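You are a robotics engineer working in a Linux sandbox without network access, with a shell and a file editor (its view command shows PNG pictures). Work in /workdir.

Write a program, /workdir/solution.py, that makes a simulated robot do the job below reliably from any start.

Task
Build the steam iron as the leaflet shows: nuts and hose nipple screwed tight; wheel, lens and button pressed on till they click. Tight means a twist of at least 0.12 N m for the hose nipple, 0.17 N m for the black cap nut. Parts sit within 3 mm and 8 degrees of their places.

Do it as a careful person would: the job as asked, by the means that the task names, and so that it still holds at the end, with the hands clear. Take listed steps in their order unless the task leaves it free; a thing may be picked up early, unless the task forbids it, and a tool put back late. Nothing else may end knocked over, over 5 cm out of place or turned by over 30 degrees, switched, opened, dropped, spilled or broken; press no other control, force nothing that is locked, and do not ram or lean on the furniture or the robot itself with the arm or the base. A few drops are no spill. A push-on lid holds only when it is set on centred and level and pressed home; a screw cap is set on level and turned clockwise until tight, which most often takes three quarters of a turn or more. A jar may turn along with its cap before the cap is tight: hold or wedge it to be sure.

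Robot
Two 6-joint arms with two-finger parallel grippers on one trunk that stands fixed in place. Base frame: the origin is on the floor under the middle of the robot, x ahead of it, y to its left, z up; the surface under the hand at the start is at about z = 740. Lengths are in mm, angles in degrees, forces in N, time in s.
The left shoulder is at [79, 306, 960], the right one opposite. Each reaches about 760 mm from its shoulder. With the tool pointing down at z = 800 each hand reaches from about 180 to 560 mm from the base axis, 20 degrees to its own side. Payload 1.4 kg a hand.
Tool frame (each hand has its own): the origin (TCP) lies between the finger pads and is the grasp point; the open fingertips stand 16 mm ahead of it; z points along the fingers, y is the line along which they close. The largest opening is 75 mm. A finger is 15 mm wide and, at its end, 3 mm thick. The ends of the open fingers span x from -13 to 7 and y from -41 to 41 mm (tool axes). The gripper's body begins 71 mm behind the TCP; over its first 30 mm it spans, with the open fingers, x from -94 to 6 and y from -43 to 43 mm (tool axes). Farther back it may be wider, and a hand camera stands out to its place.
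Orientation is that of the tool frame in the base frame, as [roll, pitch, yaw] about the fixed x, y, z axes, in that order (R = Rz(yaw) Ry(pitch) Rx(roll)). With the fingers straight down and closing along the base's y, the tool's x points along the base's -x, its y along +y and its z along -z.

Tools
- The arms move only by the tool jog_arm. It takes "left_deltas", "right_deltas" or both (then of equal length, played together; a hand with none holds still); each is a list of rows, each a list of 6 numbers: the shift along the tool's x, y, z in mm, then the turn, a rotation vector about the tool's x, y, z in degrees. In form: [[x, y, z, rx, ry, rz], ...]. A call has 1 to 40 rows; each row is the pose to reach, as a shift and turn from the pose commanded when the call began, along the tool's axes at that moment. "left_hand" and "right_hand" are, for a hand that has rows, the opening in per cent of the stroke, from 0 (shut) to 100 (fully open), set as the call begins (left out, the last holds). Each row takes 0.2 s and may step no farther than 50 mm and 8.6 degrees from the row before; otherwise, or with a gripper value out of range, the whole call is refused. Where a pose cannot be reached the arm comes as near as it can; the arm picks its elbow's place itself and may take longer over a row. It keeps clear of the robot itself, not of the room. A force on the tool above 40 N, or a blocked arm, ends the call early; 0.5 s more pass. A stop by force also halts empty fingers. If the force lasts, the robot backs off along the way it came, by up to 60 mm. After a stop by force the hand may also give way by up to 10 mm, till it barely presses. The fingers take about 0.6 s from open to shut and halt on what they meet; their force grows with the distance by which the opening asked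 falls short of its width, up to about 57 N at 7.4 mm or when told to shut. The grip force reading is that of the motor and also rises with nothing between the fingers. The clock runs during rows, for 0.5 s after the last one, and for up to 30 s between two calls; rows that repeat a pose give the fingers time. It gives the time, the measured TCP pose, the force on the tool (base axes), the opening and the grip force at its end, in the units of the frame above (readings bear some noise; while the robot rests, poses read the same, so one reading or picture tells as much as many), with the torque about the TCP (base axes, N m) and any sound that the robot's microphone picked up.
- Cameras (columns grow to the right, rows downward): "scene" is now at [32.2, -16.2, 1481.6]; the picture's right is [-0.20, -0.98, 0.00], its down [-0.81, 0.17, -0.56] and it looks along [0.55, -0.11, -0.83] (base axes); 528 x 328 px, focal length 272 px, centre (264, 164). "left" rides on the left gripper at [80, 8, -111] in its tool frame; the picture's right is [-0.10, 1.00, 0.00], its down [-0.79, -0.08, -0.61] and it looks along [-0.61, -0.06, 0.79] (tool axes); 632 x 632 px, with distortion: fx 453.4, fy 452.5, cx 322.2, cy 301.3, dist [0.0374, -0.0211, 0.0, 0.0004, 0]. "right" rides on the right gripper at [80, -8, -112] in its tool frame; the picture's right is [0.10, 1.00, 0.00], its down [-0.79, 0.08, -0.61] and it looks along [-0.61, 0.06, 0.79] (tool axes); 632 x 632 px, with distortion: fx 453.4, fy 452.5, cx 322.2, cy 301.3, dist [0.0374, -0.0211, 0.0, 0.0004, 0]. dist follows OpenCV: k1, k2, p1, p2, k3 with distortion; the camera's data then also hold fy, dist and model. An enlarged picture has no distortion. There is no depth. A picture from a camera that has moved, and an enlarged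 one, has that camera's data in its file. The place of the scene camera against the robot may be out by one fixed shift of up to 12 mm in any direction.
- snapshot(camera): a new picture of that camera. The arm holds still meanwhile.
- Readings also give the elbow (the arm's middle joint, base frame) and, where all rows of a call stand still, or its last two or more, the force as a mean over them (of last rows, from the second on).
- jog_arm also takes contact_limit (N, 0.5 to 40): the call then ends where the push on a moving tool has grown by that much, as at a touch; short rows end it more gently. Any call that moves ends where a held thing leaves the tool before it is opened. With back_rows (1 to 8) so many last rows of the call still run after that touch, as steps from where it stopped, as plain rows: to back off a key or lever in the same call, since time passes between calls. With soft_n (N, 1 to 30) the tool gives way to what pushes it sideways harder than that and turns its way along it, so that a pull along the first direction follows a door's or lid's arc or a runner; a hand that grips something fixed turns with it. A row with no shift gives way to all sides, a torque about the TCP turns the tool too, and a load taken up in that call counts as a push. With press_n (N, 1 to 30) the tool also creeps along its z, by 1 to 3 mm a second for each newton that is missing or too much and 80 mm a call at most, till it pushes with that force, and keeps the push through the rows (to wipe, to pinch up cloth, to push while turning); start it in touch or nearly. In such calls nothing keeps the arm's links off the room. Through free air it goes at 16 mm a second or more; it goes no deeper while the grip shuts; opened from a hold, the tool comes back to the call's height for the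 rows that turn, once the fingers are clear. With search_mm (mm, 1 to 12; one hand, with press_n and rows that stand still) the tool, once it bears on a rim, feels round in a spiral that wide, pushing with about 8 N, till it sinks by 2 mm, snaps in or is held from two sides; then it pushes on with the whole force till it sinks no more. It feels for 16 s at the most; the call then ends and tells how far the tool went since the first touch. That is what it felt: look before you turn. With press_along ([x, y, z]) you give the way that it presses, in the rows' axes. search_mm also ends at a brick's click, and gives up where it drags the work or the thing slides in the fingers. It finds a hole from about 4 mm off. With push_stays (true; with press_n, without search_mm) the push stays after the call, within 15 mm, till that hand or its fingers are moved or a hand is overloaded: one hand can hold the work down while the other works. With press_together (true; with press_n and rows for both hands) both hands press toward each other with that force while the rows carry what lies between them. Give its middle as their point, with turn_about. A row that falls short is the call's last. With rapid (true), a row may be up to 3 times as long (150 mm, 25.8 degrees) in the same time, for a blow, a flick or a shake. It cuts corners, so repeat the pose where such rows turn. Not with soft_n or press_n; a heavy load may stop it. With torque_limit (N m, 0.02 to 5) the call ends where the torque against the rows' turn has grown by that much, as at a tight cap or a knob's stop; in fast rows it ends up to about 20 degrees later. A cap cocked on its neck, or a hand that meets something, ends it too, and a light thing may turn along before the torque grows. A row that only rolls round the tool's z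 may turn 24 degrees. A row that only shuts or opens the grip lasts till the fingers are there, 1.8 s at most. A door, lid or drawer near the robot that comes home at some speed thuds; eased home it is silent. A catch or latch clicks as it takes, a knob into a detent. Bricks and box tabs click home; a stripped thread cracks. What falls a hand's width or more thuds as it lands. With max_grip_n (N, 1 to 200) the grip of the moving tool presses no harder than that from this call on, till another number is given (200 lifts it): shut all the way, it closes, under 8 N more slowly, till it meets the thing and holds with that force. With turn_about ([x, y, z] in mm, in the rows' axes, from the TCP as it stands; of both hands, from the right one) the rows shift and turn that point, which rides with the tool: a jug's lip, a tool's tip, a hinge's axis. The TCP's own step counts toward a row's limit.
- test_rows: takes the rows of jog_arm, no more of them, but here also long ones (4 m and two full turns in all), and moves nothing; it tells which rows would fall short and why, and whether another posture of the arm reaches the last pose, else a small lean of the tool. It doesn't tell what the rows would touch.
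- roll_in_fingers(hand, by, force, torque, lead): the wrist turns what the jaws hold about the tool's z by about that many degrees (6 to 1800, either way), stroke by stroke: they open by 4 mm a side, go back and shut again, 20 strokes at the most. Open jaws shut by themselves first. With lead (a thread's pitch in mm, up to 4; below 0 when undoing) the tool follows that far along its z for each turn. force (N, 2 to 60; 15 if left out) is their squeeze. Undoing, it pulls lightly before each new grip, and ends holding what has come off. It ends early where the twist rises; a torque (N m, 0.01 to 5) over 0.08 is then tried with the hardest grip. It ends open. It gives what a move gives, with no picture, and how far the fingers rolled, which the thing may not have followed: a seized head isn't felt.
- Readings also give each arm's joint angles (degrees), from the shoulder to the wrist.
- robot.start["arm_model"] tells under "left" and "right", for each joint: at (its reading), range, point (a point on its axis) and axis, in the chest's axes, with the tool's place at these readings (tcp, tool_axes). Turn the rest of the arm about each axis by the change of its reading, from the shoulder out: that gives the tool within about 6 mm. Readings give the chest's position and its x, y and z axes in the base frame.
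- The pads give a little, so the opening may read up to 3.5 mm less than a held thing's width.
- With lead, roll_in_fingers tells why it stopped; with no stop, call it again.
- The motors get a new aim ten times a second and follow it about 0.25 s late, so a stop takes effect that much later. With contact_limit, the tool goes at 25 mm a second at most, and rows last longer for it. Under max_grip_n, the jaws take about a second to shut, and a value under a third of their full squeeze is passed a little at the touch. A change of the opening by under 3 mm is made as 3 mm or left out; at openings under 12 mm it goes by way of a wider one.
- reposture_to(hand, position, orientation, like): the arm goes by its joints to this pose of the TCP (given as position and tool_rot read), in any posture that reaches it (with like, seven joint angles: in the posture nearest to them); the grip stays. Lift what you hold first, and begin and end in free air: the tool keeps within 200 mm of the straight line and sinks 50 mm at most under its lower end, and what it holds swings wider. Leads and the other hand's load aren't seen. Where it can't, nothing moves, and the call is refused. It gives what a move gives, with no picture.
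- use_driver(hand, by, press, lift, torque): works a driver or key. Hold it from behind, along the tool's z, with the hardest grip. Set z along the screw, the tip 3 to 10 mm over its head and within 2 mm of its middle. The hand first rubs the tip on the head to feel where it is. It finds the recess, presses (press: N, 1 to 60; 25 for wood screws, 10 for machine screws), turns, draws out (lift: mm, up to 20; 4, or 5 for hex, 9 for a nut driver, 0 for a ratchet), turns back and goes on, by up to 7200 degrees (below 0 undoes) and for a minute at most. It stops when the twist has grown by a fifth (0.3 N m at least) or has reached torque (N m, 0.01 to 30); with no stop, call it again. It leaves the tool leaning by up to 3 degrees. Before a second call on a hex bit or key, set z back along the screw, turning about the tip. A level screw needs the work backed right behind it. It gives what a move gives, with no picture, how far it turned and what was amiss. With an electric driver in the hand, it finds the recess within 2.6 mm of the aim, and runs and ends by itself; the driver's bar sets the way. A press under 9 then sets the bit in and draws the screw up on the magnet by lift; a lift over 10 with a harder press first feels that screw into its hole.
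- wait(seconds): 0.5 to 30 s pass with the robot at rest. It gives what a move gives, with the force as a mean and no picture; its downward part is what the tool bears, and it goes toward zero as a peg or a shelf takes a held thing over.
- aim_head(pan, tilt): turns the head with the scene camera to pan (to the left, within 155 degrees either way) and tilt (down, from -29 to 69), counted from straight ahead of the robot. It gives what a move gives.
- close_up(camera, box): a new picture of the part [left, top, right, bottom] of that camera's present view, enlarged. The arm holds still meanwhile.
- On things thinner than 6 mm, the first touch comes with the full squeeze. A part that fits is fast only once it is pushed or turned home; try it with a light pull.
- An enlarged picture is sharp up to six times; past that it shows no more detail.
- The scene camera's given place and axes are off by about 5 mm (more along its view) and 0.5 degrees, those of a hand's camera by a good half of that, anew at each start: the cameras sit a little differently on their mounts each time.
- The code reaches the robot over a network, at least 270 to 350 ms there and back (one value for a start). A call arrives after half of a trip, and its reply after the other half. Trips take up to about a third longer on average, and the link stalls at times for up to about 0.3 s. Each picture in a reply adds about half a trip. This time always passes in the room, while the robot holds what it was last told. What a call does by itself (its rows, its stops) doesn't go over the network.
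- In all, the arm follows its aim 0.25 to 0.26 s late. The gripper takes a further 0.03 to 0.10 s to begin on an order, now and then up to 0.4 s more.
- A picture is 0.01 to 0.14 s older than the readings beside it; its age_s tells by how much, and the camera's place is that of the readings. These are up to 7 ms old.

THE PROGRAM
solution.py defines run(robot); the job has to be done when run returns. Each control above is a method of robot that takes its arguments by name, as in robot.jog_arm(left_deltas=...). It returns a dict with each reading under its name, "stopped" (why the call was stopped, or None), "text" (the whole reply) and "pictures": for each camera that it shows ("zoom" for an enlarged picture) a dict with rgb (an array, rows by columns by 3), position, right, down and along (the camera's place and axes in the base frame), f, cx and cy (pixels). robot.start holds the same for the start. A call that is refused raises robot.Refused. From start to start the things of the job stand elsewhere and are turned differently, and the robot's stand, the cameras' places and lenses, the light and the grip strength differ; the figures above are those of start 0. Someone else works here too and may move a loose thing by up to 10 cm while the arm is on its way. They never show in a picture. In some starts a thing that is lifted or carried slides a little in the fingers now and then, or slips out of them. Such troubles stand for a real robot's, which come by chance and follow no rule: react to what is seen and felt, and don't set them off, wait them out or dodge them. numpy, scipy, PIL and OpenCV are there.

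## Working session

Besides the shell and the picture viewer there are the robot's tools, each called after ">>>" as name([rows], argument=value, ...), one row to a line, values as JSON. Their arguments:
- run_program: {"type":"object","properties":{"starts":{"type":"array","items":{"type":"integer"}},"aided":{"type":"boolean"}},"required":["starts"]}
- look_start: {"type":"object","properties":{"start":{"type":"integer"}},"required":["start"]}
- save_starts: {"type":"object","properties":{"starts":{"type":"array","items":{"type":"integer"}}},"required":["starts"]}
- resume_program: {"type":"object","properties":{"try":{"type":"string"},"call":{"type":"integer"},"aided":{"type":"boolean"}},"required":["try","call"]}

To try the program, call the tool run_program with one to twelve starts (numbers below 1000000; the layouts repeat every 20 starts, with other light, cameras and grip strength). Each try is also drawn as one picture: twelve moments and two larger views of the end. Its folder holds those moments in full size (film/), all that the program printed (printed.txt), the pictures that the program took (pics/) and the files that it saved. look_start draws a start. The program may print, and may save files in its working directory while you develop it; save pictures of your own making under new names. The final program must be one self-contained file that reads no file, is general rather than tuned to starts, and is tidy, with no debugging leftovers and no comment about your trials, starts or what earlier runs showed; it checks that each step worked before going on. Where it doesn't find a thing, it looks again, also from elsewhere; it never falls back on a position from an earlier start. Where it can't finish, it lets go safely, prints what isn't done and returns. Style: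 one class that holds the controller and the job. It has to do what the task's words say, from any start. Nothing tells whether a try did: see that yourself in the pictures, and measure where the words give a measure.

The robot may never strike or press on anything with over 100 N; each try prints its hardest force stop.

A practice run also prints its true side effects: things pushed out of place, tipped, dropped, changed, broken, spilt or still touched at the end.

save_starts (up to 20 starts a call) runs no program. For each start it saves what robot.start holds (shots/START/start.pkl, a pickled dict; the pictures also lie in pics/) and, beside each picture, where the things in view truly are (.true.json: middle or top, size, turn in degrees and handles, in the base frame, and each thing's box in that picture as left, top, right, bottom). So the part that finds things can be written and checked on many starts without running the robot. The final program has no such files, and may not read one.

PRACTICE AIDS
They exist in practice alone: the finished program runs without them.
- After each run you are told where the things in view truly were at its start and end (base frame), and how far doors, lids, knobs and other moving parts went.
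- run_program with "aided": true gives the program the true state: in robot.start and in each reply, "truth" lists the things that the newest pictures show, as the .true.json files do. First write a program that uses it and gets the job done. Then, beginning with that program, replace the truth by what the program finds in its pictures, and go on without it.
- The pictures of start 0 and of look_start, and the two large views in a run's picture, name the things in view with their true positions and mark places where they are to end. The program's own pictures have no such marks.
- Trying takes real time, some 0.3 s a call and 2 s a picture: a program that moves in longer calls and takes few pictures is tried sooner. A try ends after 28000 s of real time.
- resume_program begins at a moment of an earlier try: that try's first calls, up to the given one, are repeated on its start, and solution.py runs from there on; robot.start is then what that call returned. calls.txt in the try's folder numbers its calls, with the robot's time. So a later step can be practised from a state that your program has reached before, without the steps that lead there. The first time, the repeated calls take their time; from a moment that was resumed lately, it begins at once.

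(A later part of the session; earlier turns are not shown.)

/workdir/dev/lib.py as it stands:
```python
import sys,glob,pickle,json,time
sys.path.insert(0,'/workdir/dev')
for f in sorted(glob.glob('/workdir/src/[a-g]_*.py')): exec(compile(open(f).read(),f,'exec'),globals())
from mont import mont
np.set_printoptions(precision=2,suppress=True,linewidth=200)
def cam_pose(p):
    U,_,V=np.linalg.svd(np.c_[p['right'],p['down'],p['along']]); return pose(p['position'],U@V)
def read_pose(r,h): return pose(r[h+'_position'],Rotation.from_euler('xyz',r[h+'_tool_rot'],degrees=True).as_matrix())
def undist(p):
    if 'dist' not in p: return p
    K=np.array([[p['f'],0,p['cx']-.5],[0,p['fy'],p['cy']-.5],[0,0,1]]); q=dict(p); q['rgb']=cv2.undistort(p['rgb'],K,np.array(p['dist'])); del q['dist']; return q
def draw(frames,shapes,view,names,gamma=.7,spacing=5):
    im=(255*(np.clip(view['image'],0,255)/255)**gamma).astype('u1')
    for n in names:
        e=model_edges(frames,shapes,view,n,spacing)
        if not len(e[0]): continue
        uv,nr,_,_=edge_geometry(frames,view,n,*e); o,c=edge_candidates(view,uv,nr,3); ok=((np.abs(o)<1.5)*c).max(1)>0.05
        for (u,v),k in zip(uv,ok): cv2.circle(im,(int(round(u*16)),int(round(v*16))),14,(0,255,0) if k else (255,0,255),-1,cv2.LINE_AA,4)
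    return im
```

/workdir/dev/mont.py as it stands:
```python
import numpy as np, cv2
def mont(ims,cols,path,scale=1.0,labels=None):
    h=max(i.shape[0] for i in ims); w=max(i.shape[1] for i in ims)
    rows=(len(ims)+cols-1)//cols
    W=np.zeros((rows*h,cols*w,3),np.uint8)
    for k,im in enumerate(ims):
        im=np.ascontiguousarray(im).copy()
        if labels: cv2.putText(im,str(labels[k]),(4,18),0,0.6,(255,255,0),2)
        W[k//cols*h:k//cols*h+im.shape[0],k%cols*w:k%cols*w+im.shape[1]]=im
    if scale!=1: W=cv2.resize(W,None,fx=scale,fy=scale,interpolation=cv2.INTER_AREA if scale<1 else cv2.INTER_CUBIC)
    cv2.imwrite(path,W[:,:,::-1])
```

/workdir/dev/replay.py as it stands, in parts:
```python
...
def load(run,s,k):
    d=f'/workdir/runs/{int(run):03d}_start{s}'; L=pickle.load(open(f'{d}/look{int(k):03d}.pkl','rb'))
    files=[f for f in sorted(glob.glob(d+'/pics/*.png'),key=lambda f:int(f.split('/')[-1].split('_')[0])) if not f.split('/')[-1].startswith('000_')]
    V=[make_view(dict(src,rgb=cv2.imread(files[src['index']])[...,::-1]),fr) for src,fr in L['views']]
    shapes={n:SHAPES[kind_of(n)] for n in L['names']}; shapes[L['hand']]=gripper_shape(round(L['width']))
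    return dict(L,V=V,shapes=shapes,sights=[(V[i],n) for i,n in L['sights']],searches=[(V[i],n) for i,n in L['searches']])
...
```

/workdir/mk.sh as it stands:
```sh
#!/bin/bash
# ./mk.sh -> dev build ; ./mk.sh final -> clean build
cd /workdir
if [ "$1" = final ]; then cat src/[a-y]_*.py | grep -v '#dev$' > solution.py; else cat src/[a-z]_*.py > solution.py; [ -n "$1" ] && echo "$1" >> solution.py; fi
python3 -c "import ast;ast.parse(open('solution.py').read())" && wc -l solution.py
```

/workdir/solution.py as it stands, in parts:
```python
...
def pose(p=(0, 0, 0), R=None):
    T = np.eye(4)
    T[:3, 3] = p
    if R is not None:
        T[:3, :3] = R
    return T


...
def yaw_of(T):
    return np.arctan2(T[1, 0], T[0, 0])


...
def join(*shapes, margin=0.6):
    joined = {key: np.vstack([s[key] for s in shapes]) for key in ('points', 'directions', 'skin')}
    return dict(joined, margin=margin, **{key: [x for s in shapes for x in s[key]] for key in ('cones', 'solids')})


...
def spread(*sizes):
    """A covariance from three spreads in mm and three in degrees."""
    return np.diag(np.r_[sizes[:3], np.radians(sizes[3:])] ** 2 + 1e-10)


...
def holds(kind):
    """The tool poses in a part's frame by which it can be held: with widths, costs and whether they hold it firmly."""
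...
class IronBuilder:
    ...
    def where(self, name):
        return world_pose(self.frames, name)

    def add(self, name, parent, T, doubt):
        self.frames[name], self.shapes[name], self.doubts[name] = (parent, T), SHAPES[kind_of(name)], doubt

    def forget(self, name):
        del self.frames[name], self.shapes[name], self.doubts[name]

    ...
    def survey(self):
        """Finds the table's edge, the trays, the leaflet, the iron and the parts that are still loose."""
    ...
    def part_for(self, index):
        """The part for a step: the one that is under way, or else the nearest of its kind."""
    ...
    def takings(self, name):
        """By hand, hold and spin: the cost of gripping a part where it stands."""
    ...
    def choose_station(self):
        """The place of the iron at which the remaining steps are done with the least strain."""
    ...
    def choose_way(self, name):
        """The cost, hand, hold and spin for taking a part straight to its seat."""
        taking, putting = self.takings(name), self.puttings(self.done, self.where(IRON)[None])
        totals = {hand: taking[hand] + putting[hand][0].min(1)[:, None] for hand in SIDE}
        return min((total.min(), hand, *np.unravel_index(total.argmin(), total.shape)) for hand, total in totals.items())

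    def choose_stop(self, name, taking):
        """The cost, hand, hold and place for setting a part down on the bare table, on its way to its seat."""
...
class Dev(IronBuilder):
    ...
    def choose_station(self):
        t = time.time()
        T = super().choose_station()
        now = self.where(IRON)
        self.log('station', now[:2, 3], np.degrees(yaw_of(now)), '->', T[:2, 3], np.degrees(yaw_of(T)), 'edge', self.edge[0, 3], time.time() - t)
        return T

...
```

```bash
cd /workdir && cat src/f_survey.py; ls runs; ls shots; nproc; cat dev/show.py dev/replay.py
```

```text
# ----------------------------------------------------------------------------- finding the parts from above

MAP_X, MAP_Y = (150.0, 900.0), (-720.0, 720.0)
LONG = ('soleplate', 'cover', 'plate', 'handle', 'element')

# Ranges of log(red / green), log(blue / green) and log brightness, counted from those of the bench.
COLOURS = {
    'table': ((-0.06, 0.06), (-0.06, 0.08), (-1.0, 0.5)),
    'tray': ((-0.15, 0.06), (0.25, 0.6), (-0.7, 0.6)),
    'steel': ((0.14, 0.28), (0.03, 0.18), (-0.4, 0.9)),
    'white': ((0.12, 0.32), (-0.02, 0.17), (0.5, 2.0)),
    'dark': ((0.12, 0.3), (0.05, 0.24), (-3.0, -0.3)),
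    'black': ((-0.08, 0.26), (0.08, 0.45), (-3.0, -0.8)),
    'red': ((1.05, 3.0), (-0.4, 0.5), (-1.5, 0.6)),
    'brown': ((0.55, 1.0), (-0.16, 0.12), (-1.0, 0.2)),
    'copper': ((0.52, 0.8), (-0.4, -0.12), (-0.6, 0.7)),
    'cork': ((0.4, 0.54), (-0.42, -0.22), (-0.3, 0.7)),
    'yellow': ((0.3, 0.6), (-3.5, -1.1), (-0.35, 0.8)),
    'brass': ((0.15, 0.75), (-3.0, -0.5), (-2.0, -0.4)),
    'green': ((-0.8, -0.3), (-0.5, -0.12), (-1.3, 0.3)),
}


def spots(xs, ys, z):
    return cuboid(xs, ys, (z,))


def halo(r, height):
    """Points beside a round part that is seen from the side of -x."""
    points = circle(r + 3.5, 0, 12)
    points[points[:, 0] > 1, 2] = height
    return np.vstack([points, spots((0,), (-r - 3.5, r + 3.5), height / 2)])


def hull_halo(z):
    return raised(hull_outline(-127, 96, 101, (23, 36, 47, 55, 60, 63, 64, 64, 63, 61, 25)), z)


# Where each part shows which colour; the first colour is the one that is sought.
SWATCHES = {
    'soleplate': {'steel': np.vstack([spots((-25, 0, 25, 50, 80), (-44, 44), 13), spots((-102, -90, 83), (0,), 13),
                                      spots((-70,), (-26, 26), 13)]), 'ground': hull_halo(6)},
    'cover': {'dark': spots((-60, -25, 20, 35, 60, 72), (-14, 14), 45), 'ground': hull_halo(20),
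              'steel': np.vstack([spots((-45, -20), (-32, 32), 35), spots((5, 25, 45), (40,), 35), spots((-97, -90), (0,), 35)])},
    'plate': {'dark': np.vstack([spots((-53, -26, 0, 26, 53), (-21, 21), 8), spots((20, 26, 32), (0,), 8)]),
              'ground': np.vstack([spots((-50, 0, 50), (-33, 33), 4), spots((-64, 64), (-20, 20), 4), spots((0, FUSE_X), (0,), 6)])},
    'handle': {'cork': spots((-81, -60, -30, 0, 30, 62), (-8, 8), 22),
               'ground': np.vstack([spots((-70, -10, 50), (-24, 24), 11), spots((-96, 78), (-8, 8), 11)])},
    'element': {'copper': np.vstack([spots((-40, -10, 20, 45), (-28, 28), 6), spots((-62,), (-19, 19), 6), [(-70, 0, 6)]]),
                'white': spots((68,), (-29, -10, 10, 29), 19), 'ground': spots((-30, 0, 30), (-40, -15, 15, 40), 2)},
    'thermostat': {'green': np.array([(-12, 0, 12), (-9, 8, 12), (-9, -8, 12), (-8, 0, 19), (0, 9, 19), (0, -9, 19)]),
                   'ground': halo(12.5, 19)},
    'wheel': {'steel': circle(6, 14, 6), 'dark': circle(12.5, 14, 8), 'ground': halo(15.5, 13)},
    'post': {'black': cuboid((-7,), (-4, 4), (6, 18, 30, 39)), 'dark': circle(6, 45, 6), 'ground': halo(8.5, 45)},
    'nut': {'dark': np.vstack([circle(7, 18, 6), [(0, 0, 18)]]), 'black': spots((-10,), (-4, 4), 7), 'ground': halo(11.2, 16)},
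    'nipple': {'brass': np.vstack([circle(7.5, 12, 6), [(-10, 0, 6), (-5, 0, 18)]]), 'ground': halo(10.2, 29)},
    'spacer': {'white': circle(5.8, 15.5, 8), 'ground': halo(8, 15.5)},
    'lens': {'yellow': circle(3.5, 13, 6), 'ground': halo(7, 12)},
    'button': {'red': circle(4, 13, 6), 'ground': halo(7.7, 12)},
    'fuse': {'brown': cuboid((-5.3,), (-2, 2), (8, 12)), 'steel': circle(2, 21, 4), 'ground': halo(6, 21)},
    'washer': {'steel': circle(6.5, 2.6, 10), 'ground': circle(14, 0, 12)},
}


def camera_pose(picture):
    u, _, v = np.linalg.svd(np.c_[picture['right'], picture['down'], picture['along']])
    return pose(picture['position'], u @ v)


def map_points(rows, columns, z=TRAY_FLOOR):
    return np.stack(np.broadcast_arrays(MAP_X[1] - rows, MAP_Y[1] - columns, z), -1)


def table_map(pictures):
    """Joins head pictures to one that looks straight down, a pixel to a mm at the trays' floor, and gives its camera."""
    eye = camera_pose(pictures[0])[:3, 3]
    floor = map_points(*np.mgrid[:MAP_X[1] - MAP_X[0], :MAP_Y[1] - MAP_Y[0]])
    total, weights = np.zeros(floor.shape, np.float32), np.full(floor.shape[:2], 1e-6, np.float32)
    for picture in pictures:
        local = apply(inverse(camera_pose(picture)), floor)
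        uv = local[..., :2] / local[..., 2:] * picture['f'] + [picture['cx'] - 0.5, picture['cy'] - 0.5]
        weight = np.minimum(uv, picture['rgb'].shape[1::-1] - uv - 1).min(2).clip(0, 30)
        total += weight[..., None] * sample(np.asarray(picture['rgb'], np.float32), uv)
        weights += weight
    return ({'rgb': total / weights[..., None], 'f': eye[2] - TRAY_FLOOR, 'cx': MAP_Y[1] - eye[1] + 0.5,
             'cy': MAP_X[1] - eye[0] + 0.5}, pose(eye, np.array([[0, -1, 0], [-1, 0, 0], [0, 0, -1.0]])))


def colour_maps(image):
    """How well each pixel fits each colour, from 0 to 1."""
    logs = np.log(image + 4)
    tone = np.dstack([logs[..., 0] - logs[..., 1], logs[..., 2] - logs[..., 1], logs.mean(2)])
    tone -= np.median(tone[(tone[..., 0] < -0.1) & (tone[..., 1] < tone[..., 0] + 0.33) & (tone[..., 2] > 3)], 0)

    def match(ranges):
        miss = [np.maximum(np.maximum(low - tone[..., k], tone[..., k] - high), 0) / soft
                for k, ((low, high), soft) in enumerate(zip(ranges, (0.04, 0.05, 0.12)))]
        return np.exp(-sum(m * m for m in miss))

    def smooth(values):
        return cv2.GaussianBlur(cv2.resize(values, None, fx=0.1, fy=0.1, interpolation=cv2.INTER_AREA), (0, 0), 2.5)

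    ground = np.maximum(match(COLOURS['table']), match(COLOURS['tray']))
    tone[..., 2] -= cv2.resize(smooth(ground * (tone[..., 2] - 0.05)) / (smooth(ground) + 0.02), ground.shape[::-1])
    maps = {name: match(ranges) for name, ranges in COLOURS.items()}
    return dict(maps, ground=np.maximum(maps['table'], maps['tray']))


def likely_poses(view, camera, colours, kind, z, allowed, count):
    """The best poses, with their scores, at which a part's swatches lie on their colours."""
    swatches = SWATCHES[kind]
    key, points = next(iter(swatches.items()))
    stride, size = (4, 41) if kind in LONG else (1, 7)
    near = cv2.blur(colours[key] * allowed, (size * (2 if kind == 'element' else 1),) * 2) > 0.08
    rows, columns = (stride * k for k in np.nonzero((near & allowed)[::stride, ::stride]))
    if not len(rows):
        return []
    eye = camera[:3, 3]
    places = eye + (map_points(rows, columns) - eye) * (eye[2] - z - points[0, 2]) / (eye[2] - TRAY_FLOOR)
    places[:, 2] = z
    away = np.arctan2(places[:, 1] - eye[1], places[:, 0] - eye[0])
    yaws = [np.full(len(places), a) for a in np.radians(np.arange(0, 360, 6))] if kind in LONG else [away]
    scores = np.ones((len(yaws), len(places)))
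    for score, yaw in zip(scores, yaws):
        for colour, points in swatches.items():
            keep = np.flatnonzero(score > 0.15)
            turned = np.exp(1j * yaw[keep])[:, None] * (points[:, 0] + 1j * points[:, 1])
            world = places[keep, None] + np.stack(np.broadcast_arrays(turned.real, turned.imag, points[:, 2]), -1)
            uv = project(view, camera, world)[0].round().astype(int).clip(0, np.array(allowed.shape[::-1]) - 1)
            score[keep] *= 0.05 + 0.95 * colours[colour][uv[..., 1], uv[..., 0]].mean(1)
    found = []
    while len(found) < count and scores.max() > 0.15:
        k, i = np.unravel_index(scores.argmax(), scores.shape)
        found.append((scores[k, i], level(places[i], yaws[k][i])))
        alike = np.abs(wrap(np.array(yaws) - yaws[k][i])) < 1.0
        scores[alike & (np.linalg.norm(places - places[i], axis=1) < (40 if kind in LONG else 15))] = 0
    return found


def refined(view, camera, kind, T, score, fitted):
    """Fits a part, with what is fitted to it, to the map; gives the score with the edges' say, and the pose."""
    frames = {'map': (None, camera), kind: (None, T), **{name: (kind, place) for name, place in fitted.items()}}
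    shapes = {name: SHAPES[kind_of(name)] for name in [kind, *fitted]}
    sights, doubt = [(view, name) for name in shapes], spread(5, 5, 0, 0, 0, 4) if kind in LONG else spread(3, 3, 0, 0, 0, 0)
    frames, support, _ = fit(frames, shapes, sights, {kind: doubt}, [(view, list(shapes))])
    shares, counts = np.transpose(support)
    return score * (shares @ counts) / max(counts.sum(), 1), frames[kind][1]


def lies_on(mask, points):
    rows, columns = (np.array([MAP_X[1], MAP_Y[1]]) - points[:, :2]).astype(int).T
    return 0 <= min(rows.min(), columns.min()) and rows.max() < len(mask) and columns.max() < mask.shape[1] and mask[rows, columns].all()


def cover_up(mask, view, camera, T, shape):
    """Clears the pixels that a body takes up."""
    outline = cv2.convexHull(project(view, camera, apply(T, shape['skin']))[0].astype(np.float32))
    cv2.fillConvexPoly(mask, outline.round().astype(np.int32), 0)


def blobs(mask, closing, least):
    """The outlines of the large patches of a mask."""
    mask = cv2.morphologyEx(mask.astype(np.uint8), cv2.MORPH_OPEN, np.ones((3, 3), np.uint8))
    mask = cv2.morphologyEx(mask, cv2.MORPH_CLOSE, np.ones((closing, closing), np.uint8))
    outlines = cv2.findContours(mask, cv2.RETR_EXTERNAL, cv2.CHAIN_APPROX_NONE)[0]
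    return [outline[:, 0] for outline in outlines if cv2.contourArea(outline) > least]


TRAY = make_shape(hulls=[cuboid((s * 152, s * 160), (-133, 133), (0, 16)) for s in (1, -1)]
                  + [cuboid((-160, 160), (s * 125, s * 133), (0, 16)) for s in (1, -1)])
RIB_HEIGHT = 8.0
RIB = make_shape(hulls=[cuboid((-12, 12), (-4, 4), (-RIB_HEIGHT, 0))])
LEAFLET = make_shape(hulls=[np.vstack([spots((0, 193), (-215, 215), 0), spots((96,), (-215, 215), 266)])])


def find_trays(colours, eye):
    """The trays' poses, with x along their longer side."""
    poses = []
    for outline in blobs(colours['tray'] > 0.6, 5, 35000):
        corners = map_points(*cv2.boxPoints(cv2.minAreaRect(outline)).T[::-1])
        corners = eye + (corners - eye) * (eye[2] - TRAY_RIM + 4) / (eye[2] - TRAY_FLOOR)
        side = max(corners[1] - corners[0], corners[2] - corners[1], key=np.linalg.norm)
        poses.append(level([*corners.mean(0)[:2], TABLE], np.arctan2(side[1], side[0])))
    return poses


def near_edge(outline):
    """The middle and the direction, away from the robot, of a patch's edge on the robot's side."""
    lowest = np.zeros(outline[:, 0].max() + 1)
    np.maximum.at(lowest, outline[:, 0], outline[:, 1])
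    columns = np.flatnonzero(lowest > np.median(lowest[lowest > 0]) - 45)
    points = map_points(lowest[columns], columns)[:, :2]
    dx, dy, x, y = cv2.fitLine(points.astype(np.float32), cv2.DIST_WELSCH, 0, 0.01, 0.01).ravel()
    middle = np.mean(points[[0, -1], 1])
    return level((x + (middle - y) * dx / dy, middle, TABLE), np.arctan(-dx / dy))
002_start7
003_start7
005_start1
005_start15
005_start9
006_start1
006_start21
006_start41
007_start0
007_start10
007_start11
007_start13
007_start15
007_start17
007_start2
007_start4
007_start6
007_start8
008_start1
008_start15
008_start17
009_start1
009_start15
010_start14
010_start35
010_start9
011_start1
011_start14
011_start17
011_start8
011_start9
012_start1
013_start1
014_start1
0
1
10
1011
11
12
13
14
15
16
17
18
19
2
26
3
31
4
5
51
6
7
8
9
2
# show.py out_scale cols run:look ...   -> /tmp/a.png
import sys,glob,cv2; sys.path.insert(0,'/workdir/dev')
from mont import mont
scale,cols=float(sys.argv[1]),int(sys.argv[2]); ims=[]; lab=[]
for a in sys.argv[3:]:
    run,s,ks=a.split(':')
    for k in ks.split(','):
        ims.append(cv2.imread(f'/workdir/runs/{int(run):03d}_start{s}/look{int(k):03d}.jpg')[...,::-1]); lab.append(f'{s}:{k}')
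mont(ims,cols,'/tmp/a.png',scale,lab)
from lib import *
def load(run,s,k):
    d=f'/workdir/runs/{int(run):03d}_start{s}'; L=pickle.load(open(f'{d}/look{int(k):03d}.pkl','rb'))
    files=[f for f in sorted(glob.glob(d+'/pics/*.png'),key=lambda f:int(f.split('/')[-1].split('_')[0])) if not f.split('/')[-1].startswith('000_')]
    V=[make_view(dict(src,rgb=cv2.imread(files[src['index']])[...,::-1]),fr) for src,fr in L['views']]
    shapes={n:SHAPES[kind_of(n)] for n in L['names']}; shapes[L['hand']]=gripper_shape(round(L['width']))
    return dict(L,V=V,shapes=shapes,sights=[(V[i],n) for i,n in L['sights']],searches=[(V[i],n) for i,n in L['searches']])
def refit(L): return fit(L['frames'],L['shapes'],L['sights'],L['free'],L['searches'])
def tile(L,frames): 
    ims=[draw(frames,L['shapes'],v,[n for w,n in L['sights'] if w is v]) for v in L['V']]
    return np.hstack([np.pad(i,((0,max(632-i.shape[0],0)),(0,0),(0,0)))[:632] for i in ims])
def deg(g): return np.r_[g[:3],np.degrees(g[3:])]
if __name__=='__main__':
    ims=[];lab=[]
    for a in sys.argv[3:]:
        run,s,ks=a.split(':')
        for k in ks.split(','):
            L=load(run,s,k); t=time.time(); fr,su,_=refit(L); h=L['hand']
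            print(s,k,'%.1fs'%(time.time()-t),deg(gap(L['frames'][h][1],fr[h][1])),' '.join('%s:%.2f/%d'%(n[:4],a,c) for (v,n),(a,c) in zip(L['sights'],su) if c>8))
            ims.append(tile(L,fr)); lab.append(f'{s}:{k}')
    mont(ims,int(sys.argv[2]),'/tmp/a.png',float(sys.argv[1]),lab)
```

```bash
cd /workdir && cat > dev/offline.py <<'E'
# offline planner check on the saved survey maps
import sys,pickle,glob,time; sys.path.insert(0,'/workdir')
import os; os.chdir('/tmp')
import solution as S, numpy as np
class R: pass
def job(s,pics):
    r=R(); r.start=pickle.load(open(f'/workdir/shots/{s}/start.pkl','rb')); j=S.IronBuilder(r)
    j.log=lambda *a:None
    j.table_pictures=lambda:pics
    return j
if __name__=='__main__':
  for f in sorted(glob.glob('/workdir/runs/007_start*/data.pkl')):
    s=int(f.split('start')[1].split('/')[0]); pics,_=pickle.load(open(f,'rb'))
    if len(sys.argv)>1 and str(s) not in sys.argv[1:]: continue
    j=job(s,[p for k,p in pics.items() if k!='full'])
    t=time.time(); j.survey(); t1=time.time(); T=j.choose_station(); n=j.where('soleplate')
    print(s,len(j.shapes),'edge',j.edge[0,3].round(),n[:2,3].round(),np.degrees(S.yaw_of(n)).round(),'->',T[:2,3].round(),np.degrees(S.yaw_of(T)).round(),'t %.1f %.1f'%(t1-t,time.time()-t1))
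    j.frames['soleplate']=(None,T); out=[]
    for i,st in enumerate(S.STEPS):
        j.done=i; name=j.part_for(i); c,h,hold,sp=j.choose_way(name); G=S.holds(st[0])[0][hold]
        word='%s:%.1f%s%d'%(st[0][:4],c,h[0].upper(),round(np.degrees(np.arcsin(G[2,0]))))
        if c>9:
            t=time.time(); tk=j.takings(name); d=j.choose_stop(name,{h:tk[h].min(1) for h in S.SIDE})
            word+='[stop %.1f %s %s %.0fs]'%(d[0],d[1:3],d[3][:2,3].round() if len(d)>1 else '',time.time()-t)
        out.append(word); j.forget(name); j.add(name,'soleplate',S.pose(st[1]),S.spread(1,1,1,1,1,1))
    print('   ',' '.join(out),flush=True)
E
./mk.sh && time python3 dev/offline.py
```

```text
1894 solution.py
0 19 edge 314.0 [ 512. -137.] -157.0 -> [369. -60.] -90.0 t 2.9 12.7
    elem:infL0[stop 4.9 ('left', np.int64(3)) [540.   0.] 1s] plat:2.9L-13 fuse:1.1L13 ther:4.9L-44 spac:0.6L13 spac:2.8L13 cove:infL0[stop inf ()  0s] whee:0.5L-13 lens:0.8L0 nipp:0.1R0 post:0.0R0 post:0.0R0 hand:0.4R0 wash:1.4R0 wash:1.1R0 nut:0.2L0 nut:1.6R-24 butt:0.8L0
10 19 edge 270.0 [410.  87.] -161.0 -> [385.  80.] -150.0 t 2.8 8.5
    elem:5.5L0 plat:2.9L-13 fuse:0.7L0 ther:5.6L-44 spac:0.6L13 spac:0.5L13 cove:4.6R-24 whee:0.6L-13 lens:0.8L0 nipp:0.1R0 post:1.4L-24 post:0.0L0 hand:0.9R-13 wash:3.5R-24 wash:1.6R-13 nut:0.1L0 nut:0.1L0 butt:0.8L0
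13 19 edge 315.0 [494.  38.] 5.0 -> [370.   0.] -90.0 t 2.4 7.9
    elem:infL0[stop 11.0 ('left', np.int64(4)) [570. -60.] 1s] plat:2.9L-13 fuse:0.7L0 ther:9.6L-55[stop 11.9 ('left', np.int64(15)) [510. 510.] 0s] spac:0.6L13 spac:0.9L13 cove:infL0[stop 11.8 ('right', np.int64(55)) [ 510. -480.] 0s] whee:0.5L-13 lens:0.8L0 nipp:0.3R0 post:0.4R-13 post:0.0R0 hand:0.4R-13 wash:1.7R-13 wash:1.1R0 nut:0.1L0 nut:0.6L-13 butt:0.8L0
15 19 edge 190.0 [361. -35.] -65.0 -> [306.  60.] -90.0 t 2.3 9.9
    elem:1.4L0 plat:2.9L-13 fuse:0.7L0 ther:1.3L0 spac:0.5L13 spac:0.8L13 cove:2.2R-13 whee:0.5L-13 lens:0.8L0 nipp:0.1R0 post:0.5R-13 post:0.0R0 hand:0.4R-13 wash:2.2R13 wash:1.8R0 nut:0.5L0 nut:0.5L0 butt:0.8L0
17 19 edge 225.0 [446.  33.] -70.0 -> [300.  40.] -90.0 t 2.6 8.8
    elem:4.2L0 plat:2.9L-13 fuse:0.7L0 ther:1.3L0 spac:0.6L13 spac:0.8L13 cove:2.2R-13 whee:0.5L-13 lens:0.8L0 nipp:0.1R0 post:0.4R-13 post:0.0R0 hand:0.4R-13 wash:1.8R0 wash:1.1R0 nut:0.1L0 nut:0.1L0 butt:0.8L0
2 19 edge 273.0 [469. 139.] -44.0 -> [368.  99.] -135.0 t 2.7 9.8
    elem:5.8L13 plat:2.9L-13 fuse:0.7L0 ther:4.9L-44 spac:0.5L13 spac:0.5L13 cove:3.6R-24 whee:0.6L-13 lens:0.8L0 nipp:0.1R0 post:0.4L13 post:0.0L0 hand:0.9R-13 wash:4.3R-24 wash:1.6R-13 nut:0.1L0 nut:0.1L0 butt:0.8L0
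4 19 edge 215.0 [467. 112.] -31.0 -> [330.  40.] -135.0 t 2.6 11.5
    elem:5.4L0 plat:2.9L-13 fuse:0.7L0 ther:4.1L-35 spac:0.5L13 spac:0.5L13 cove:4.5R-13 whee:0.5L-13 lens:0.8L0 nipp:0.1R0 post:0.8R13 post:0.0R0 hand:0.4R-13 wash:2.2R13 wash:1.1R0 nut:0.1L0 nut:0.1L0 butt:0.8L0
6 19 edge 373.0 [ 585. -109.] -138.0 -> [428. -80.] -90.0 t 2.2 10.4
    elem:infL0[stop 9.5 ('left', np.int64(5)) [570.   0.] 0s] plat:5.5L-35 fuse:7.1L-50 ther:infL0[stop inf ()  0s] spac:2.6L13 spac:4.7L-35 cove:infL0[stop inf ()  0s] whee:1.8L-24 lens:1.4L-13 nipp:2.5R13 post:0.4R-13 post:0.0R0 hand:1.6R0 wash:1.7R-13 wash:1.1R0 nut:1.3L13 nut:3.2L-35 butt:1.5L-13
8 19 edge 226.0 [479.   7.] 18.0 -> [341.  19.] -150.0 t 2.4 8.0
    elem:5.3L0 plat:2.9L-13 fuse:0.7L0 ther:2.2L-24 spac:0.6L13 spac:0.5L13 cove:2.2R-13 whee:0.6L-13 lens:0.8L0 nipp:0.1R0 post:0.4R-13 post:0.0R0 hand:0.4R-13 wash:2.2R13 wash:1.1R0 nut:0.1L0 nut:0.1L0 butt:0.8L0
real	1m58.840s
user	1m57.399s
sys	0m2.964s
```

>>> run_program(starts=[1,9,14,17,8,15,10,4], aided=true)

```text
start 1: the program ran to its end; ended at 1472 s after 784 calls; force stops 0; side effects: none; picture: runs/015_start1/film.png
truly, at the start (base frame, mm): soleplate middle [348.0, -3.0, 811.0], turned -11.0 degrees; heating element middle [459.0, 340.0, 755.0], turned -82.0 degrees; pressure plate middle [367.0, 338.0, 748.0], turned -82.0 degrees; thermostat middle [501.0, 235.0, 767.0], turned -69.0 degrees; thermal fuse middle [394.0, 224.0, 754.0], turned -82.0 degrees; steel cover middle [446.0, -254.0, 771.0], turned -84.0 degrees; cork handle middle [334.0, -241.0, 758.0], turned -84.0 degrees; white spacer middle [293.0, 376.0, 752.0], turned -82.0 degrees; handle post middle [248.0, -194.0, 766.0], turned -84.0 degrees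; washer middle [249.0, -320.0, 753.0], turned -84.0 degrees; white spacer middle [238.0, 369.0, 752.0], turned -82.0 degrees; handle post middle [255.0, -254.0, 766.0], turned -84.0 degrees; washer middle [255.0, -372.0, 753.0], turned -84.0 degrees; black cap nut middle [245.0, 294.0, 753.0], turned 98.0 degrees; black cap nut middle [255.0, 220.0, 753.0], turned 98.0 degrees; thermostat wheel middle [326.0, 209.0, 751.0], turned 98.0 degrees
truly, at the end (base frame, mm): soleplate middle [334.0, 48.0, 811.0], turned -134.0 degrees; steel cover middle [332.0, 48.0, 782.0], turned -134.0 degrees; cork handle middle [331.0, 45.0, 859.0], turned -134.0 degrees; handle post middle [357.0, 73.0, 822.0], turned 31.0 degrees; black cap nut middle [246.0, 294.0, 753.0], turned 98.0 degrees; black cap nut middle [255.0, 220.0, 753.0], turned 98.0 degrees; thermostat wheel middle [325.0, 39.0, 808.0], turned -26.0 degrees; yellow lamp lens middle [373.0, 90.0, 807.0], turned 131.0 degrees; hose nipple middle [303.0, -33.0, 815.0], turned -50.0 degrees; red steam button middle [300.0, 327.0, 750.0], turned 98.0 degrees; iron element tray middle [364.0, 295.0, 748.0], turned -82.0 degrees
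Setback: the handle is not seen where it was
Setback: the right arm was stopped: stopped in row 12 (right hand): the held thing left the tool; the commanded pose is now the measured one
Setback: no washer was found
Setback: no washer was found
Setback: no washer was found
Setback: no washer was found
Setback: no washer was found
Setback: no washer was found
Not done: washer, nut, nut, button

start 9: the program ran to its end; ended at 2660 s after 1233 calls; force stops 0; side effects: none; picture: runs/015_start9/film.png
truly, at the start (base frame, mm): soleplate middle [379.0, 88.0, 811.0], turned -142.0 degrees; heating element middle [474.0, 388.0, 755.0], turned -90.0 degrees; pressure plate middle [381.0, 399.0, 748.0], turned -90.0 degrees; thermostat middle [553.0, 377.0, 763.0], turned 43.0 degrees; thermal fuse middle [394.0, 281.0, 754.0], turned -90.0 degrees; steel cover middle [455.0, -246.0, 771.0], turned -90.0 degrees; cork handle middle [345.0, -221.0, 758.0], turned -90.0 degrees; white spacer middle [313.0, 446.0, 752.0], turned -90.0 degrees; handle post middle [265.0, -165.0, 766.0], turned -90.0 degrees; washer middle [252.0, -290.0, 753.0], turned -90.0 degrees; handle post middle [265.0, -225.0, 766.0], turned -90.0 degrees; washer middle [252.0, -342.0, 753.0], turned -90.0 degrees; black cap nut middle [256.0, 371.0, 753.0], turned 90.0 degrees; black cap nut middle [256.0, 296.0, 753.0], turned 90.0 degrees; thermostat wheel middle [324.0, 276.0, 751.0], turned 90.0 degrees; yellow lamp lens middle [314.0, 341.0, 750.0], turned 90.0 degrees
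truly, at the end (base frame, mm): soleplate middle [338.0, 61.0, 811.0], turned -141.0 degrees; steel cover middle [336.0, 61.0, 782.0], turned -141.0 degrees; cork handle middle [336.0, 60.0, 859.0], turned -141.0 degrees; handle post middle [365.0, 84.0, 822.0], turned 84.0 degrees; black cap nut middle [292.0, 23.0, 879.0], turned -51.0 degrees; black cap nut middle [365.0, 84.0, 879.0], turned -34.0 degrees; thermostat wheel middle [329.0, 53.0, 808.0], turned -47.0 degrees; yellow lamp lens middle [382.0, 98.0, 806.0], turned 53.0 degrees; hose nipple middle [298.0, -16.0, 814.0], turned 45.0 degrees; red steam button middle [387.0, 101.0, 873.0], turned 52.0 degrees; iron element tray middle [374.0, 356.0, 748.0], turned -90.0 degrees
Setback: the fuse is not seen where it was
Setback: the fingers did not get down to the washer
Setback: the nut did not get tight
Setback: the nut did not get tight
Setback: the soleplate or the nut is not seen where it was
Setback: the soleplate or the nut is not seen where it was
Setback: the left arm was stopped: stopped in row 25 (left hand): the held thing left the tool; the commanded pose is now the measured one
The iron is built.

start 14: the program ran to its end; ended at 2584 s after 1200 calls; force stops 0; side effects: none; picture: runs/015_start14/film.png
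truly, at the start (base frame, mm): soleplate middle [431.0, -16.0, 811.0], turned -15.0 degrees; heating element middle [515.0, 366.0, 755.0], turned -94.0 degrees; pressure plate middle [424.0, 382.0, 748.0], turned -94.0 degrees; thermal fuse middle [428.0, 264.0, 754.0], turned -94.0 degrees; steel cover middle [501.0, -253.0, 771.0], turned -90.0 degrees; cork handle middle [390.0, -228.0, 758.0], turned -90.0 degrees; white spacer middle [359.0, 434.0, 752.0], turned -94.0 degrees; handle post middle [310.0, -173.0, 766.0], turned -90.0 degrees; washer middle [298.0, -299.0, 753.0], turned -90.0 degrees; white spacer middle [304.0, 437.0, 752.0], turned -94.0 degrees; handle post middle [310.0, -233.0, 766.0], turned -90.0 degrees; washer middle [298.0, -351.0, 753.0], turned -90.0 degrees; black cap nut middle [296.0, 363.0, 753.0], turned 86.0 degrees; black cap nut middle [291.0, 288.0, 753.0], turned 86.0 degrees; thermostat wheel middle [358.0, 264.0, 751.0], turned 86.0 degrees; yellow lamp lens middle [352.0, 329.0, 750.0], turned 86.0 degrees
truly, at the end (base frame, mm): soleplate middle [355.0, 55.0, 811.0], turned -159.0 degrees; steel cover middle [354.0, 54.0, 782.0], turned -160.0 degrees; cork handle middle [351.0, 53.0, 859.0], turned -160.0 degrees; black cap nut middle [299.0, 33.0, 880.0], turned -138.0 degrees; black cap nut middle [388.0, 67.0, 879.0], turned 88.0 degrees; hose nipple middle [292.0, -5.0, 815.0], turned 6.0 degrees; red steam button middle [412.0, 76.0, 873.0], turned 29.0 degrees; iron element tray middle [413.0, 340.0, 748.0], turned -94.0 degrees
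Setback: the fingers did not get down to the element
Setback: the nut did not get tight
Setback: the nut did not get tight
Setback: the nut did not get tight
Setback: the nut did not get tight
The iron is built.

start 17: the program ran to its end; ended at 2275 s after 1036 calls; force stops 0; side effects: none; picture: runs/015_start17/film.png
truly, at the start (base frame, mm): soleplate middle [440.0, 59.0, 811.0], turned -71.0 degrees; heating element middle [517.0, 408.0, 755.0], turned -82.0 degrees; pressure plate middle [425.0, 406.0, 748.0], turned -82.0 degrees; thermostat middle [515.0, 259.0, 767.0], turned 16.0 degrees; thermal fuse middle [454.0, 291.0, 754.0], turned -82.0 degrees; steel cover middle [500.0, -247.0, 771.0], turned -87.0 degrees; cork handle middle [389.0, -227.0, 758.0], turned -87.0 degrees; white spacer middle [350.0, 443.0, 752.0], turned -82.0 degrees; handle post middle [306.0, -176.0, 766.0], turned -87.0 degrees; washer middle [299.0, -301.0, 753.0], turned -87.0 degrees; white spacer middle [296.0, 435.0, 752.0], turned -82.0 degrees; handle post middle [309.0, -236.0, 766.0], turned -87.0 degrees; washer middle [302.0, -353.0, 753.0], turned -87.0 degrees; black cap nut middle [304.0, 360.0, 753.0], turned 98.0 degrees; black cap nut middle [315.0, 286.0, 753.0], turned 98.0 degrees; thermostat wheel middle [385.0, 276.0, 751.0], turned 98.0 degrees
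truly, at the end (base frame, mm): soleplate middle [313.0, 73.0, 811.0], turned -95.0 degrees; steel cover middle [313.0, 73.0, 782.0], turned -96.0 degrees; cork handle middle [312.0, 69.0, 859.0], turned -96.0 degrees; handle post middle [316.0, 109.0, 822.0], turned -149.0 degrees; washer middle [316.0, 108.0, 868.0], turned -74.0 degrees; handle post middle [307.0, 13.0, 822.0], turned -119.0 degrees; black cap nut middle [316.0, 108.0, 879.0], turned -10.0 degrees; black cap nut middle [308.0, 14.0, 879.0], turned 2.0 degrees; thermostat wheel middle [313.0, 60.0, 808.0], turned 104.0 degrees; hose nipple middle [340.0, -9.0, 814.0], turned -20.0 degrees; red steam button middle [358.0, 393.0, 750.0], turned 99.0 degrees; iron element tray middle [424.0, 362.0, 748.0], turned -82.0 degrees
Setback: the plate is not home
Setback: the nut did not get tight
Setback: the nut did not get tight
Setback: the iron was not found
Setback: the iron was not found
Setback: the iron was not found
Setback: the iron was not found
Setback: the iron was not found
Setback: the iron was not found
Not done: nut, button

start 8: the program ran to its end; ended at 348 s after 199 calls; force stops 0; side effects: none; picture: runs/015_start8/film.png
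truly, at the start (base frame, mm): soleplate middle [462.0, -10.0, 811.0], turned 18.0 degrees; heating element middle [521.0, 313.0, 755.0], turned -90.0 degrees; pressure plate middle [416.0, 295.0, 748.0], turned -88.0 degrees; thermostat middle [606.0, 164.0, 763.0], turned 96.0 degrees; thermal fuse middle [433.0, 178.0, 754.0], turned -87.0 degrees; steel cover middle [493.0, -335.0, 771.0], turned -90.0 degrees; cork handle middle [383.0, -310.0, 758.0], turned -90.0 degrees; handle post middle [303.0, -255.0, 766.0], turned -90.0 degrees; washer middle [291.0, -380.0, 753.0], turned -90.0 degrees; handle post middle [303.0, -315.0, 766.0], turned -90.0 degrees; black cap nut middle [291.0, 262.0, 753.0], turned 92.0 degrees; black cap nut middle [294.0, 187.0, 753.0], turned 92.0 degrees; thermostat wheel middle [363.0, 170.0, 751.0], turned 92.0 degrees; yellow lamp lens middle [350.0, 234.0, 750.0], turned 92.0 degrees; hose nipple middle [379.0, -432.0, 758.0], turned 90.0 degrees; red steam button middle [348.0, 289.0, 750.0], turned 92.0 degrees
truly, at the end (base frame, mm): soleplate middle [353.0, 8.0, 811.0], turned -150.0 degrees; heating element middle [341.0, 2.0, 765.0], turned -150.0 degrees; pressure plate middle [343.0, 64.0, 765.0], turned -106.0 degrees; thermostat middle [606.0, 164.0, 763.0], turned 96.0 degrees; thermal fuse middle [433.0, 180.0, 754.0], turned -87.0 degrees; steel cover middle [493.0, -335.0, 771.0], turned -90.0 degrees; cork handle middle [383.0, -310.0, 758.0], turned -90.0 degrees; white spacer middle [346.0, 340.0, 752.0], turned -88.0 degrees; handle post middle [303.0, -255.0, 766.0], turned -90.0 degrees; washer middle [291.0, -380.0, 753.0], turned -90.0 degrees; handle post middle [303.0, -315.0, 766.0], turned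 -90.0 degrees; washer middle [291.0, -432.0, 753.0], turned -90.0 degrees; black cap nut middle [291.0, 263.0, 753.0], turned 92.0 degrees; black cap nut middle [295.0, 188.0, 753.0], turned 92.0 degrees; thermostat wheel middle [363.0, 171.0, 751.0], turned 92.0 degrees; hose nipple middle [379.0, -432.0, 758.0], turned 90.0 degrees
Setback: the left arm was stopped: stopped in row 19 (left hand): the held thing left the tool; the commanded pose is now the measured one
Setback: no plate was found
Setback: no plate was found
Setback: no plate was found
Setback: no plate was found
Setback: no plate was found
Setback: no plate was found
Not done: plate, fuse, thermostat, spacer, spacer, cover, wheel, lens, nipple, post, post, handle, washer, washer, nut, nut, button

start 15: the program ran to its end; ended at 518 s after 272 calls; force stops 0; side effects: none; picture: runs/015_start15/film.png
truly, at the start (base frame, mm): soleplate middle [363.0, -16.0, 811.0], turned -65.0 degrees; heating element middle [483.0, 408.0, 755.0], turned -86.0 degrees; pressure plate middle [371.0, 391.0, 748.0], turned -85.0 degrees; thermal fuse middle [393.0, 275.0, 754.0], turned -85.0 degrees; steel cover middle [475.0, -295.0, 771.0], turned -88.0 degrees; cork handle middle [364.0, -273.0, 758.0], turned -88.0 degrees; handle post middle [282.0, -220.0, 766.0], turned -88.0 degrees; handle post middle [284.0, -280.0, 766.0], turned -88.0 degrees; black cap nut middle [248.0, 353.0, 753.0], turned 95.0 degrees; black cap nut middle [254.0, 279.0, 753.0], turned 95.0 degrees; thermostat wheel middle [323.0, 264.0, 751.0], turned 95.0 degrees; yellow lamp lens middle [308.0, 328.0, 750.0], turned 95.0 degrees; hose nipple middle [363.0, -395.0, 758.0], turned 92.0 degrees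; iron cover tray middle [390.0, -302.0, 748.0], turned -88.0 degrees; iron element tray middle [367.0, 348.0, 748.0], turned -85.0 degrees; iron leaflet middle [670.0, 0.0, 873.0], turned -90.0 degrees
truly, at the end (base frame, mm): soleplate middle [252.0, 43.0, 811.0], turned -155.0 degrees; heating element middle [385.0, 100.0, 751.0], turned -60.0 degrees; pressure plate middle [371.0, 391.0, 748.0], turned -85.0 degrees; thermostat middle [511.0, 250.0, 767.0], turned 85.0 degrees; steel cover middle [475.0, -295.0, 771.0], turned -88.0 degrees; cork handle middle [364.0, -273.0, 758.0], turned -88.0 degrees; handle post middle [282.0, -220.0, 766.0], turned -88.0 degrees; washer middle [273.0, -345.0, 753.0], turned -88.0 degrees; white spacer middle [245.0, 428.0, 752.0], turned -85.0 degrees; handle post middle [284.0, -280.0, 766.0], turned -88.0 degrees; washer middle [275.0, -397.0, 753.0], turned -88.0 degrees; black cap nut middle [248.0, 353.0, 753.0], turned 95.0 degrees; black cap nut middle [254.0, 279.0, 753.0], turned 95.0 degrees; thermostat wheel middle [323.0, 264.0, 751.0], turned 95.0 degrees; hose nipple middle [363.0, -395.0, 758.0], turned 92.0 degrees; iron element tray middle [367.0, 348.0, 748.0], turned -85.0 degrees
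Setback: the soleplate or the element is not seen where it was
Setback: the seat of the element is out of reach
Setback: the soleplate is not seen where it was
Setback: the soleplate was missed
Setback: the soleplate was missed
Setback: the soleplate was missed
Setback: the soleplate is not seen where it was
Not done: element, plate, fuse, thermostat, spacer, spacer, cover, wheel, lens, nipple, post, post, handle, washer, washer, nut, nut, button

start 10: the program ran to its end; ended at 2403 s after 1274 calls; force stops 0; side effects: none; picture: runs/015_start10/film.png
truly, at the start (base frame, mm): soleplate middle [421.0, 92.0, 811.0], turned -161.0 degrees; heating element middle [556.0, 469.0, 755.0], turned -86.0 degrees; pressure plate middle [463.0, 473.0, 748.0], turned -86.0 degrees; thermostat middle [703.0, 383.0, 763.0], turned -137.0 degrees; thermal fuse middle [484.0, 357.0, 754.0], turned -86.0 degrees; steel cover middle [571.0, -157.0, 771.0], turned -90.0 degrees; cork handle middle [461.0, -131.0, 758.0], turned -90.0 degrees; white spacer middle [392.0, 515.0, 752.0], turned -86.0 degrees; handle post middle [382.0, -76.0, 766.0], turned -90.0 degrees; washer middle [368.0, -201.0, 753.0], turned -90.0 degrees; white spacer middle [337.0, 511.0, 752.0], turned -86.0 degrees; handle post middle [381.0, -136.0, 766.0], turned -90.0 degrees; washer middle [368.0, -253.0, 753.0], turned -90.0 degrees; black cap nut middle [340.0, 436.0, 753.0], turned 94.0 degrees; black cap nut middle [345.0, 362.0, 753.0], turned 94.0 degrees; thermostat wheel middle [414.0, 347.0, 751.0], turned 94.0 degrees
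truly, at the end (base frame, mm): soleplate middle [456.0, 92.0, 811.0], turned -16.0 degrees; steel cover middle [457.0, 91.0, 782.0], turned -16.0 degrees; cork handle middle [459.0, 90.0, 859.0], turned -15.0 degrees; handle post middle [514.0, 75.0, 822.0], turned 56.0 degrees; washer middle [515.0, 76.0, 868.0], turned 58.0 degrees; black cap nut middle [422.0, 101.0, 879.0], turned -50.0 degrees; black cap nut middle [514.0, 76.0, 885.0], turned -47.0 degrees; thermostat wheel middle [468.0, 90.0, 808.0], turned -99.0 degrees; hose nipple middle [542.0, 103.0, 815.0], turned 164.0 degrees; red steam button middle [396.0, 465.0, 750.0], turned 94.0 degrees; iron element tray middle [458.0, 430.0, 748.0], turned -86.0 degrees
Setback: the nut did not get tight
Setback: the soleplate or the nut is not seen where it was
Setback: the soleplate or the nut is not seen where it was
Setback: the soleplate or the nut is not seen where it was
Setback: the soleplate or the nut is not seen where it was
Setback: the nut cannot be reached on the iron
Setback: the nut cannot be reached on the iron
Setback: the nut cannot be reached on the iron
Setback: the nut cannot be reached on the iron
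Setback: the nut cannot be reached on the iron
Setback: the nut cannot be reached on the iron
Setback: the nut cannot be reached on the iron
Not done: nut, button

start 4: the program ran to its end; ended at 1294 s after 709 calls; force stops 3, the hardest at 49 N; side effects: none; picture: runs/015_start4/film.png
truly, at the start (base frame, mm): soleplate middle [460.0, 108.0, 811.0], turned -32.0 degrees; heating element middle [533.0, 460.0, 755.0], turned -92.0 degrees; pressure plate middle [441.0, 474.0, 748.0], turned -92.0 degrees; thermostat middle [678.0, 396.0, 763.0], turned 100.0 degrees; thermal fuse middle [450.0, 356.0, 754.0], turned -92.0 degrees; steel cover middle [480.0, -230.0, 771.0], turned 82.0 degrees; cork handle middle [396.0, -213.0, 758.0], turned -96.0 degrees; white spacer middle [374.0, 523.0, 752.0], turned -92.0 degrees; handle post middle [323.0, -150.0, 766.0], turned -96.0 degrees; washer middle [297.0, -273.0, 753.0], turned -96.0 degrees; white spacer middle [320.0, 525.0, 752.0], turned -92.0 degrees; handle post middle [316.0, -209.0, 766.0], turned -96.0 degrees; washer middle [291.0, -325.0, 753.0], turned -96.0 degrees; black cap nut middle [314.0, 450.0, 753.0], turned 88.0 degrees; black cap nut middle [312.0, 375.0, 753.0], turned 88.0 degrees; thermostat wheel middle [380.0, 353.0, 751.0], turned 88.0 degrees
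truly, at the end (base frame, mm): soleplate middle [368.0, -13.0, 811.0], turned -159.0 degrees; heating element middle [357.0, -17.0, 765.0], turned -158.0 degrees; pressure plate middle [357.0, -18.0, 767.0], turned -159.0 degrees; thermal fuse middle [382.0, -9.0, 775.0], turned -170.0 degrees; steel cover middle [316.0, 75.0, 777.0], turned 61.0 degrees; cork handle middle [396.0, -214.0, 758.0], turned -96.0 degrees; white spacer middle [313.0, -34.0, 779.0], turned 112.0 degrees; handle post middle [322.0, -150.0, 766.0], turned -96.0 degrees; washer middle [297.0, -273.0, 753.0], turned -96.0 degrees; white spacer middle [401.0, -1.0, 779.0], turned -144.0 degrees; handle post middle [316.0, -210.0, 766.0], turned -96.0 degrees; washer middle [291.0, -325.0, 753.0], turned -96.0 degrees; black cap nut middle [314.0, 450.0, 753.0], turned 88.0 degrees; black cap nut middle [312.0, 375.0, 753.0], turned 88.0 degrees; thermostat wheel middle [321.0, 87.0, 801.0], turned -24.0 degrees; hose nipple middle [379.0, -334.0, 758.0], turned 84.0 degrees
Setback: the wheel did not go on
Setback: the soleplate or the wheel is not seen where it was
Setback: the left arm was stopped: stopped in row 10 (left hand): the force on the tool passed its limit at 46 N (the readings are from after the stop); the commanded pose is now the measured one
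Setback: the soleplate or the wheel is not seen where it was
Setback: the left arm was stopped: stopped in row 9 (left hand): the force on the tool passed its limit at 49 N (the readings are from after the stop); the commanded pose is now the measured one
Setback: the soleplate or the wheel is not seen where it was
Setback: the left arm was stopped: stopped in row 9 (left hand): the force on the tool passed its limit at 45 N (the readings are from after the stop); the commanded pose is now the measured one
Not done: wheel, lens, nipple, post, post, handle, washer, washer, nut, nut, button
```

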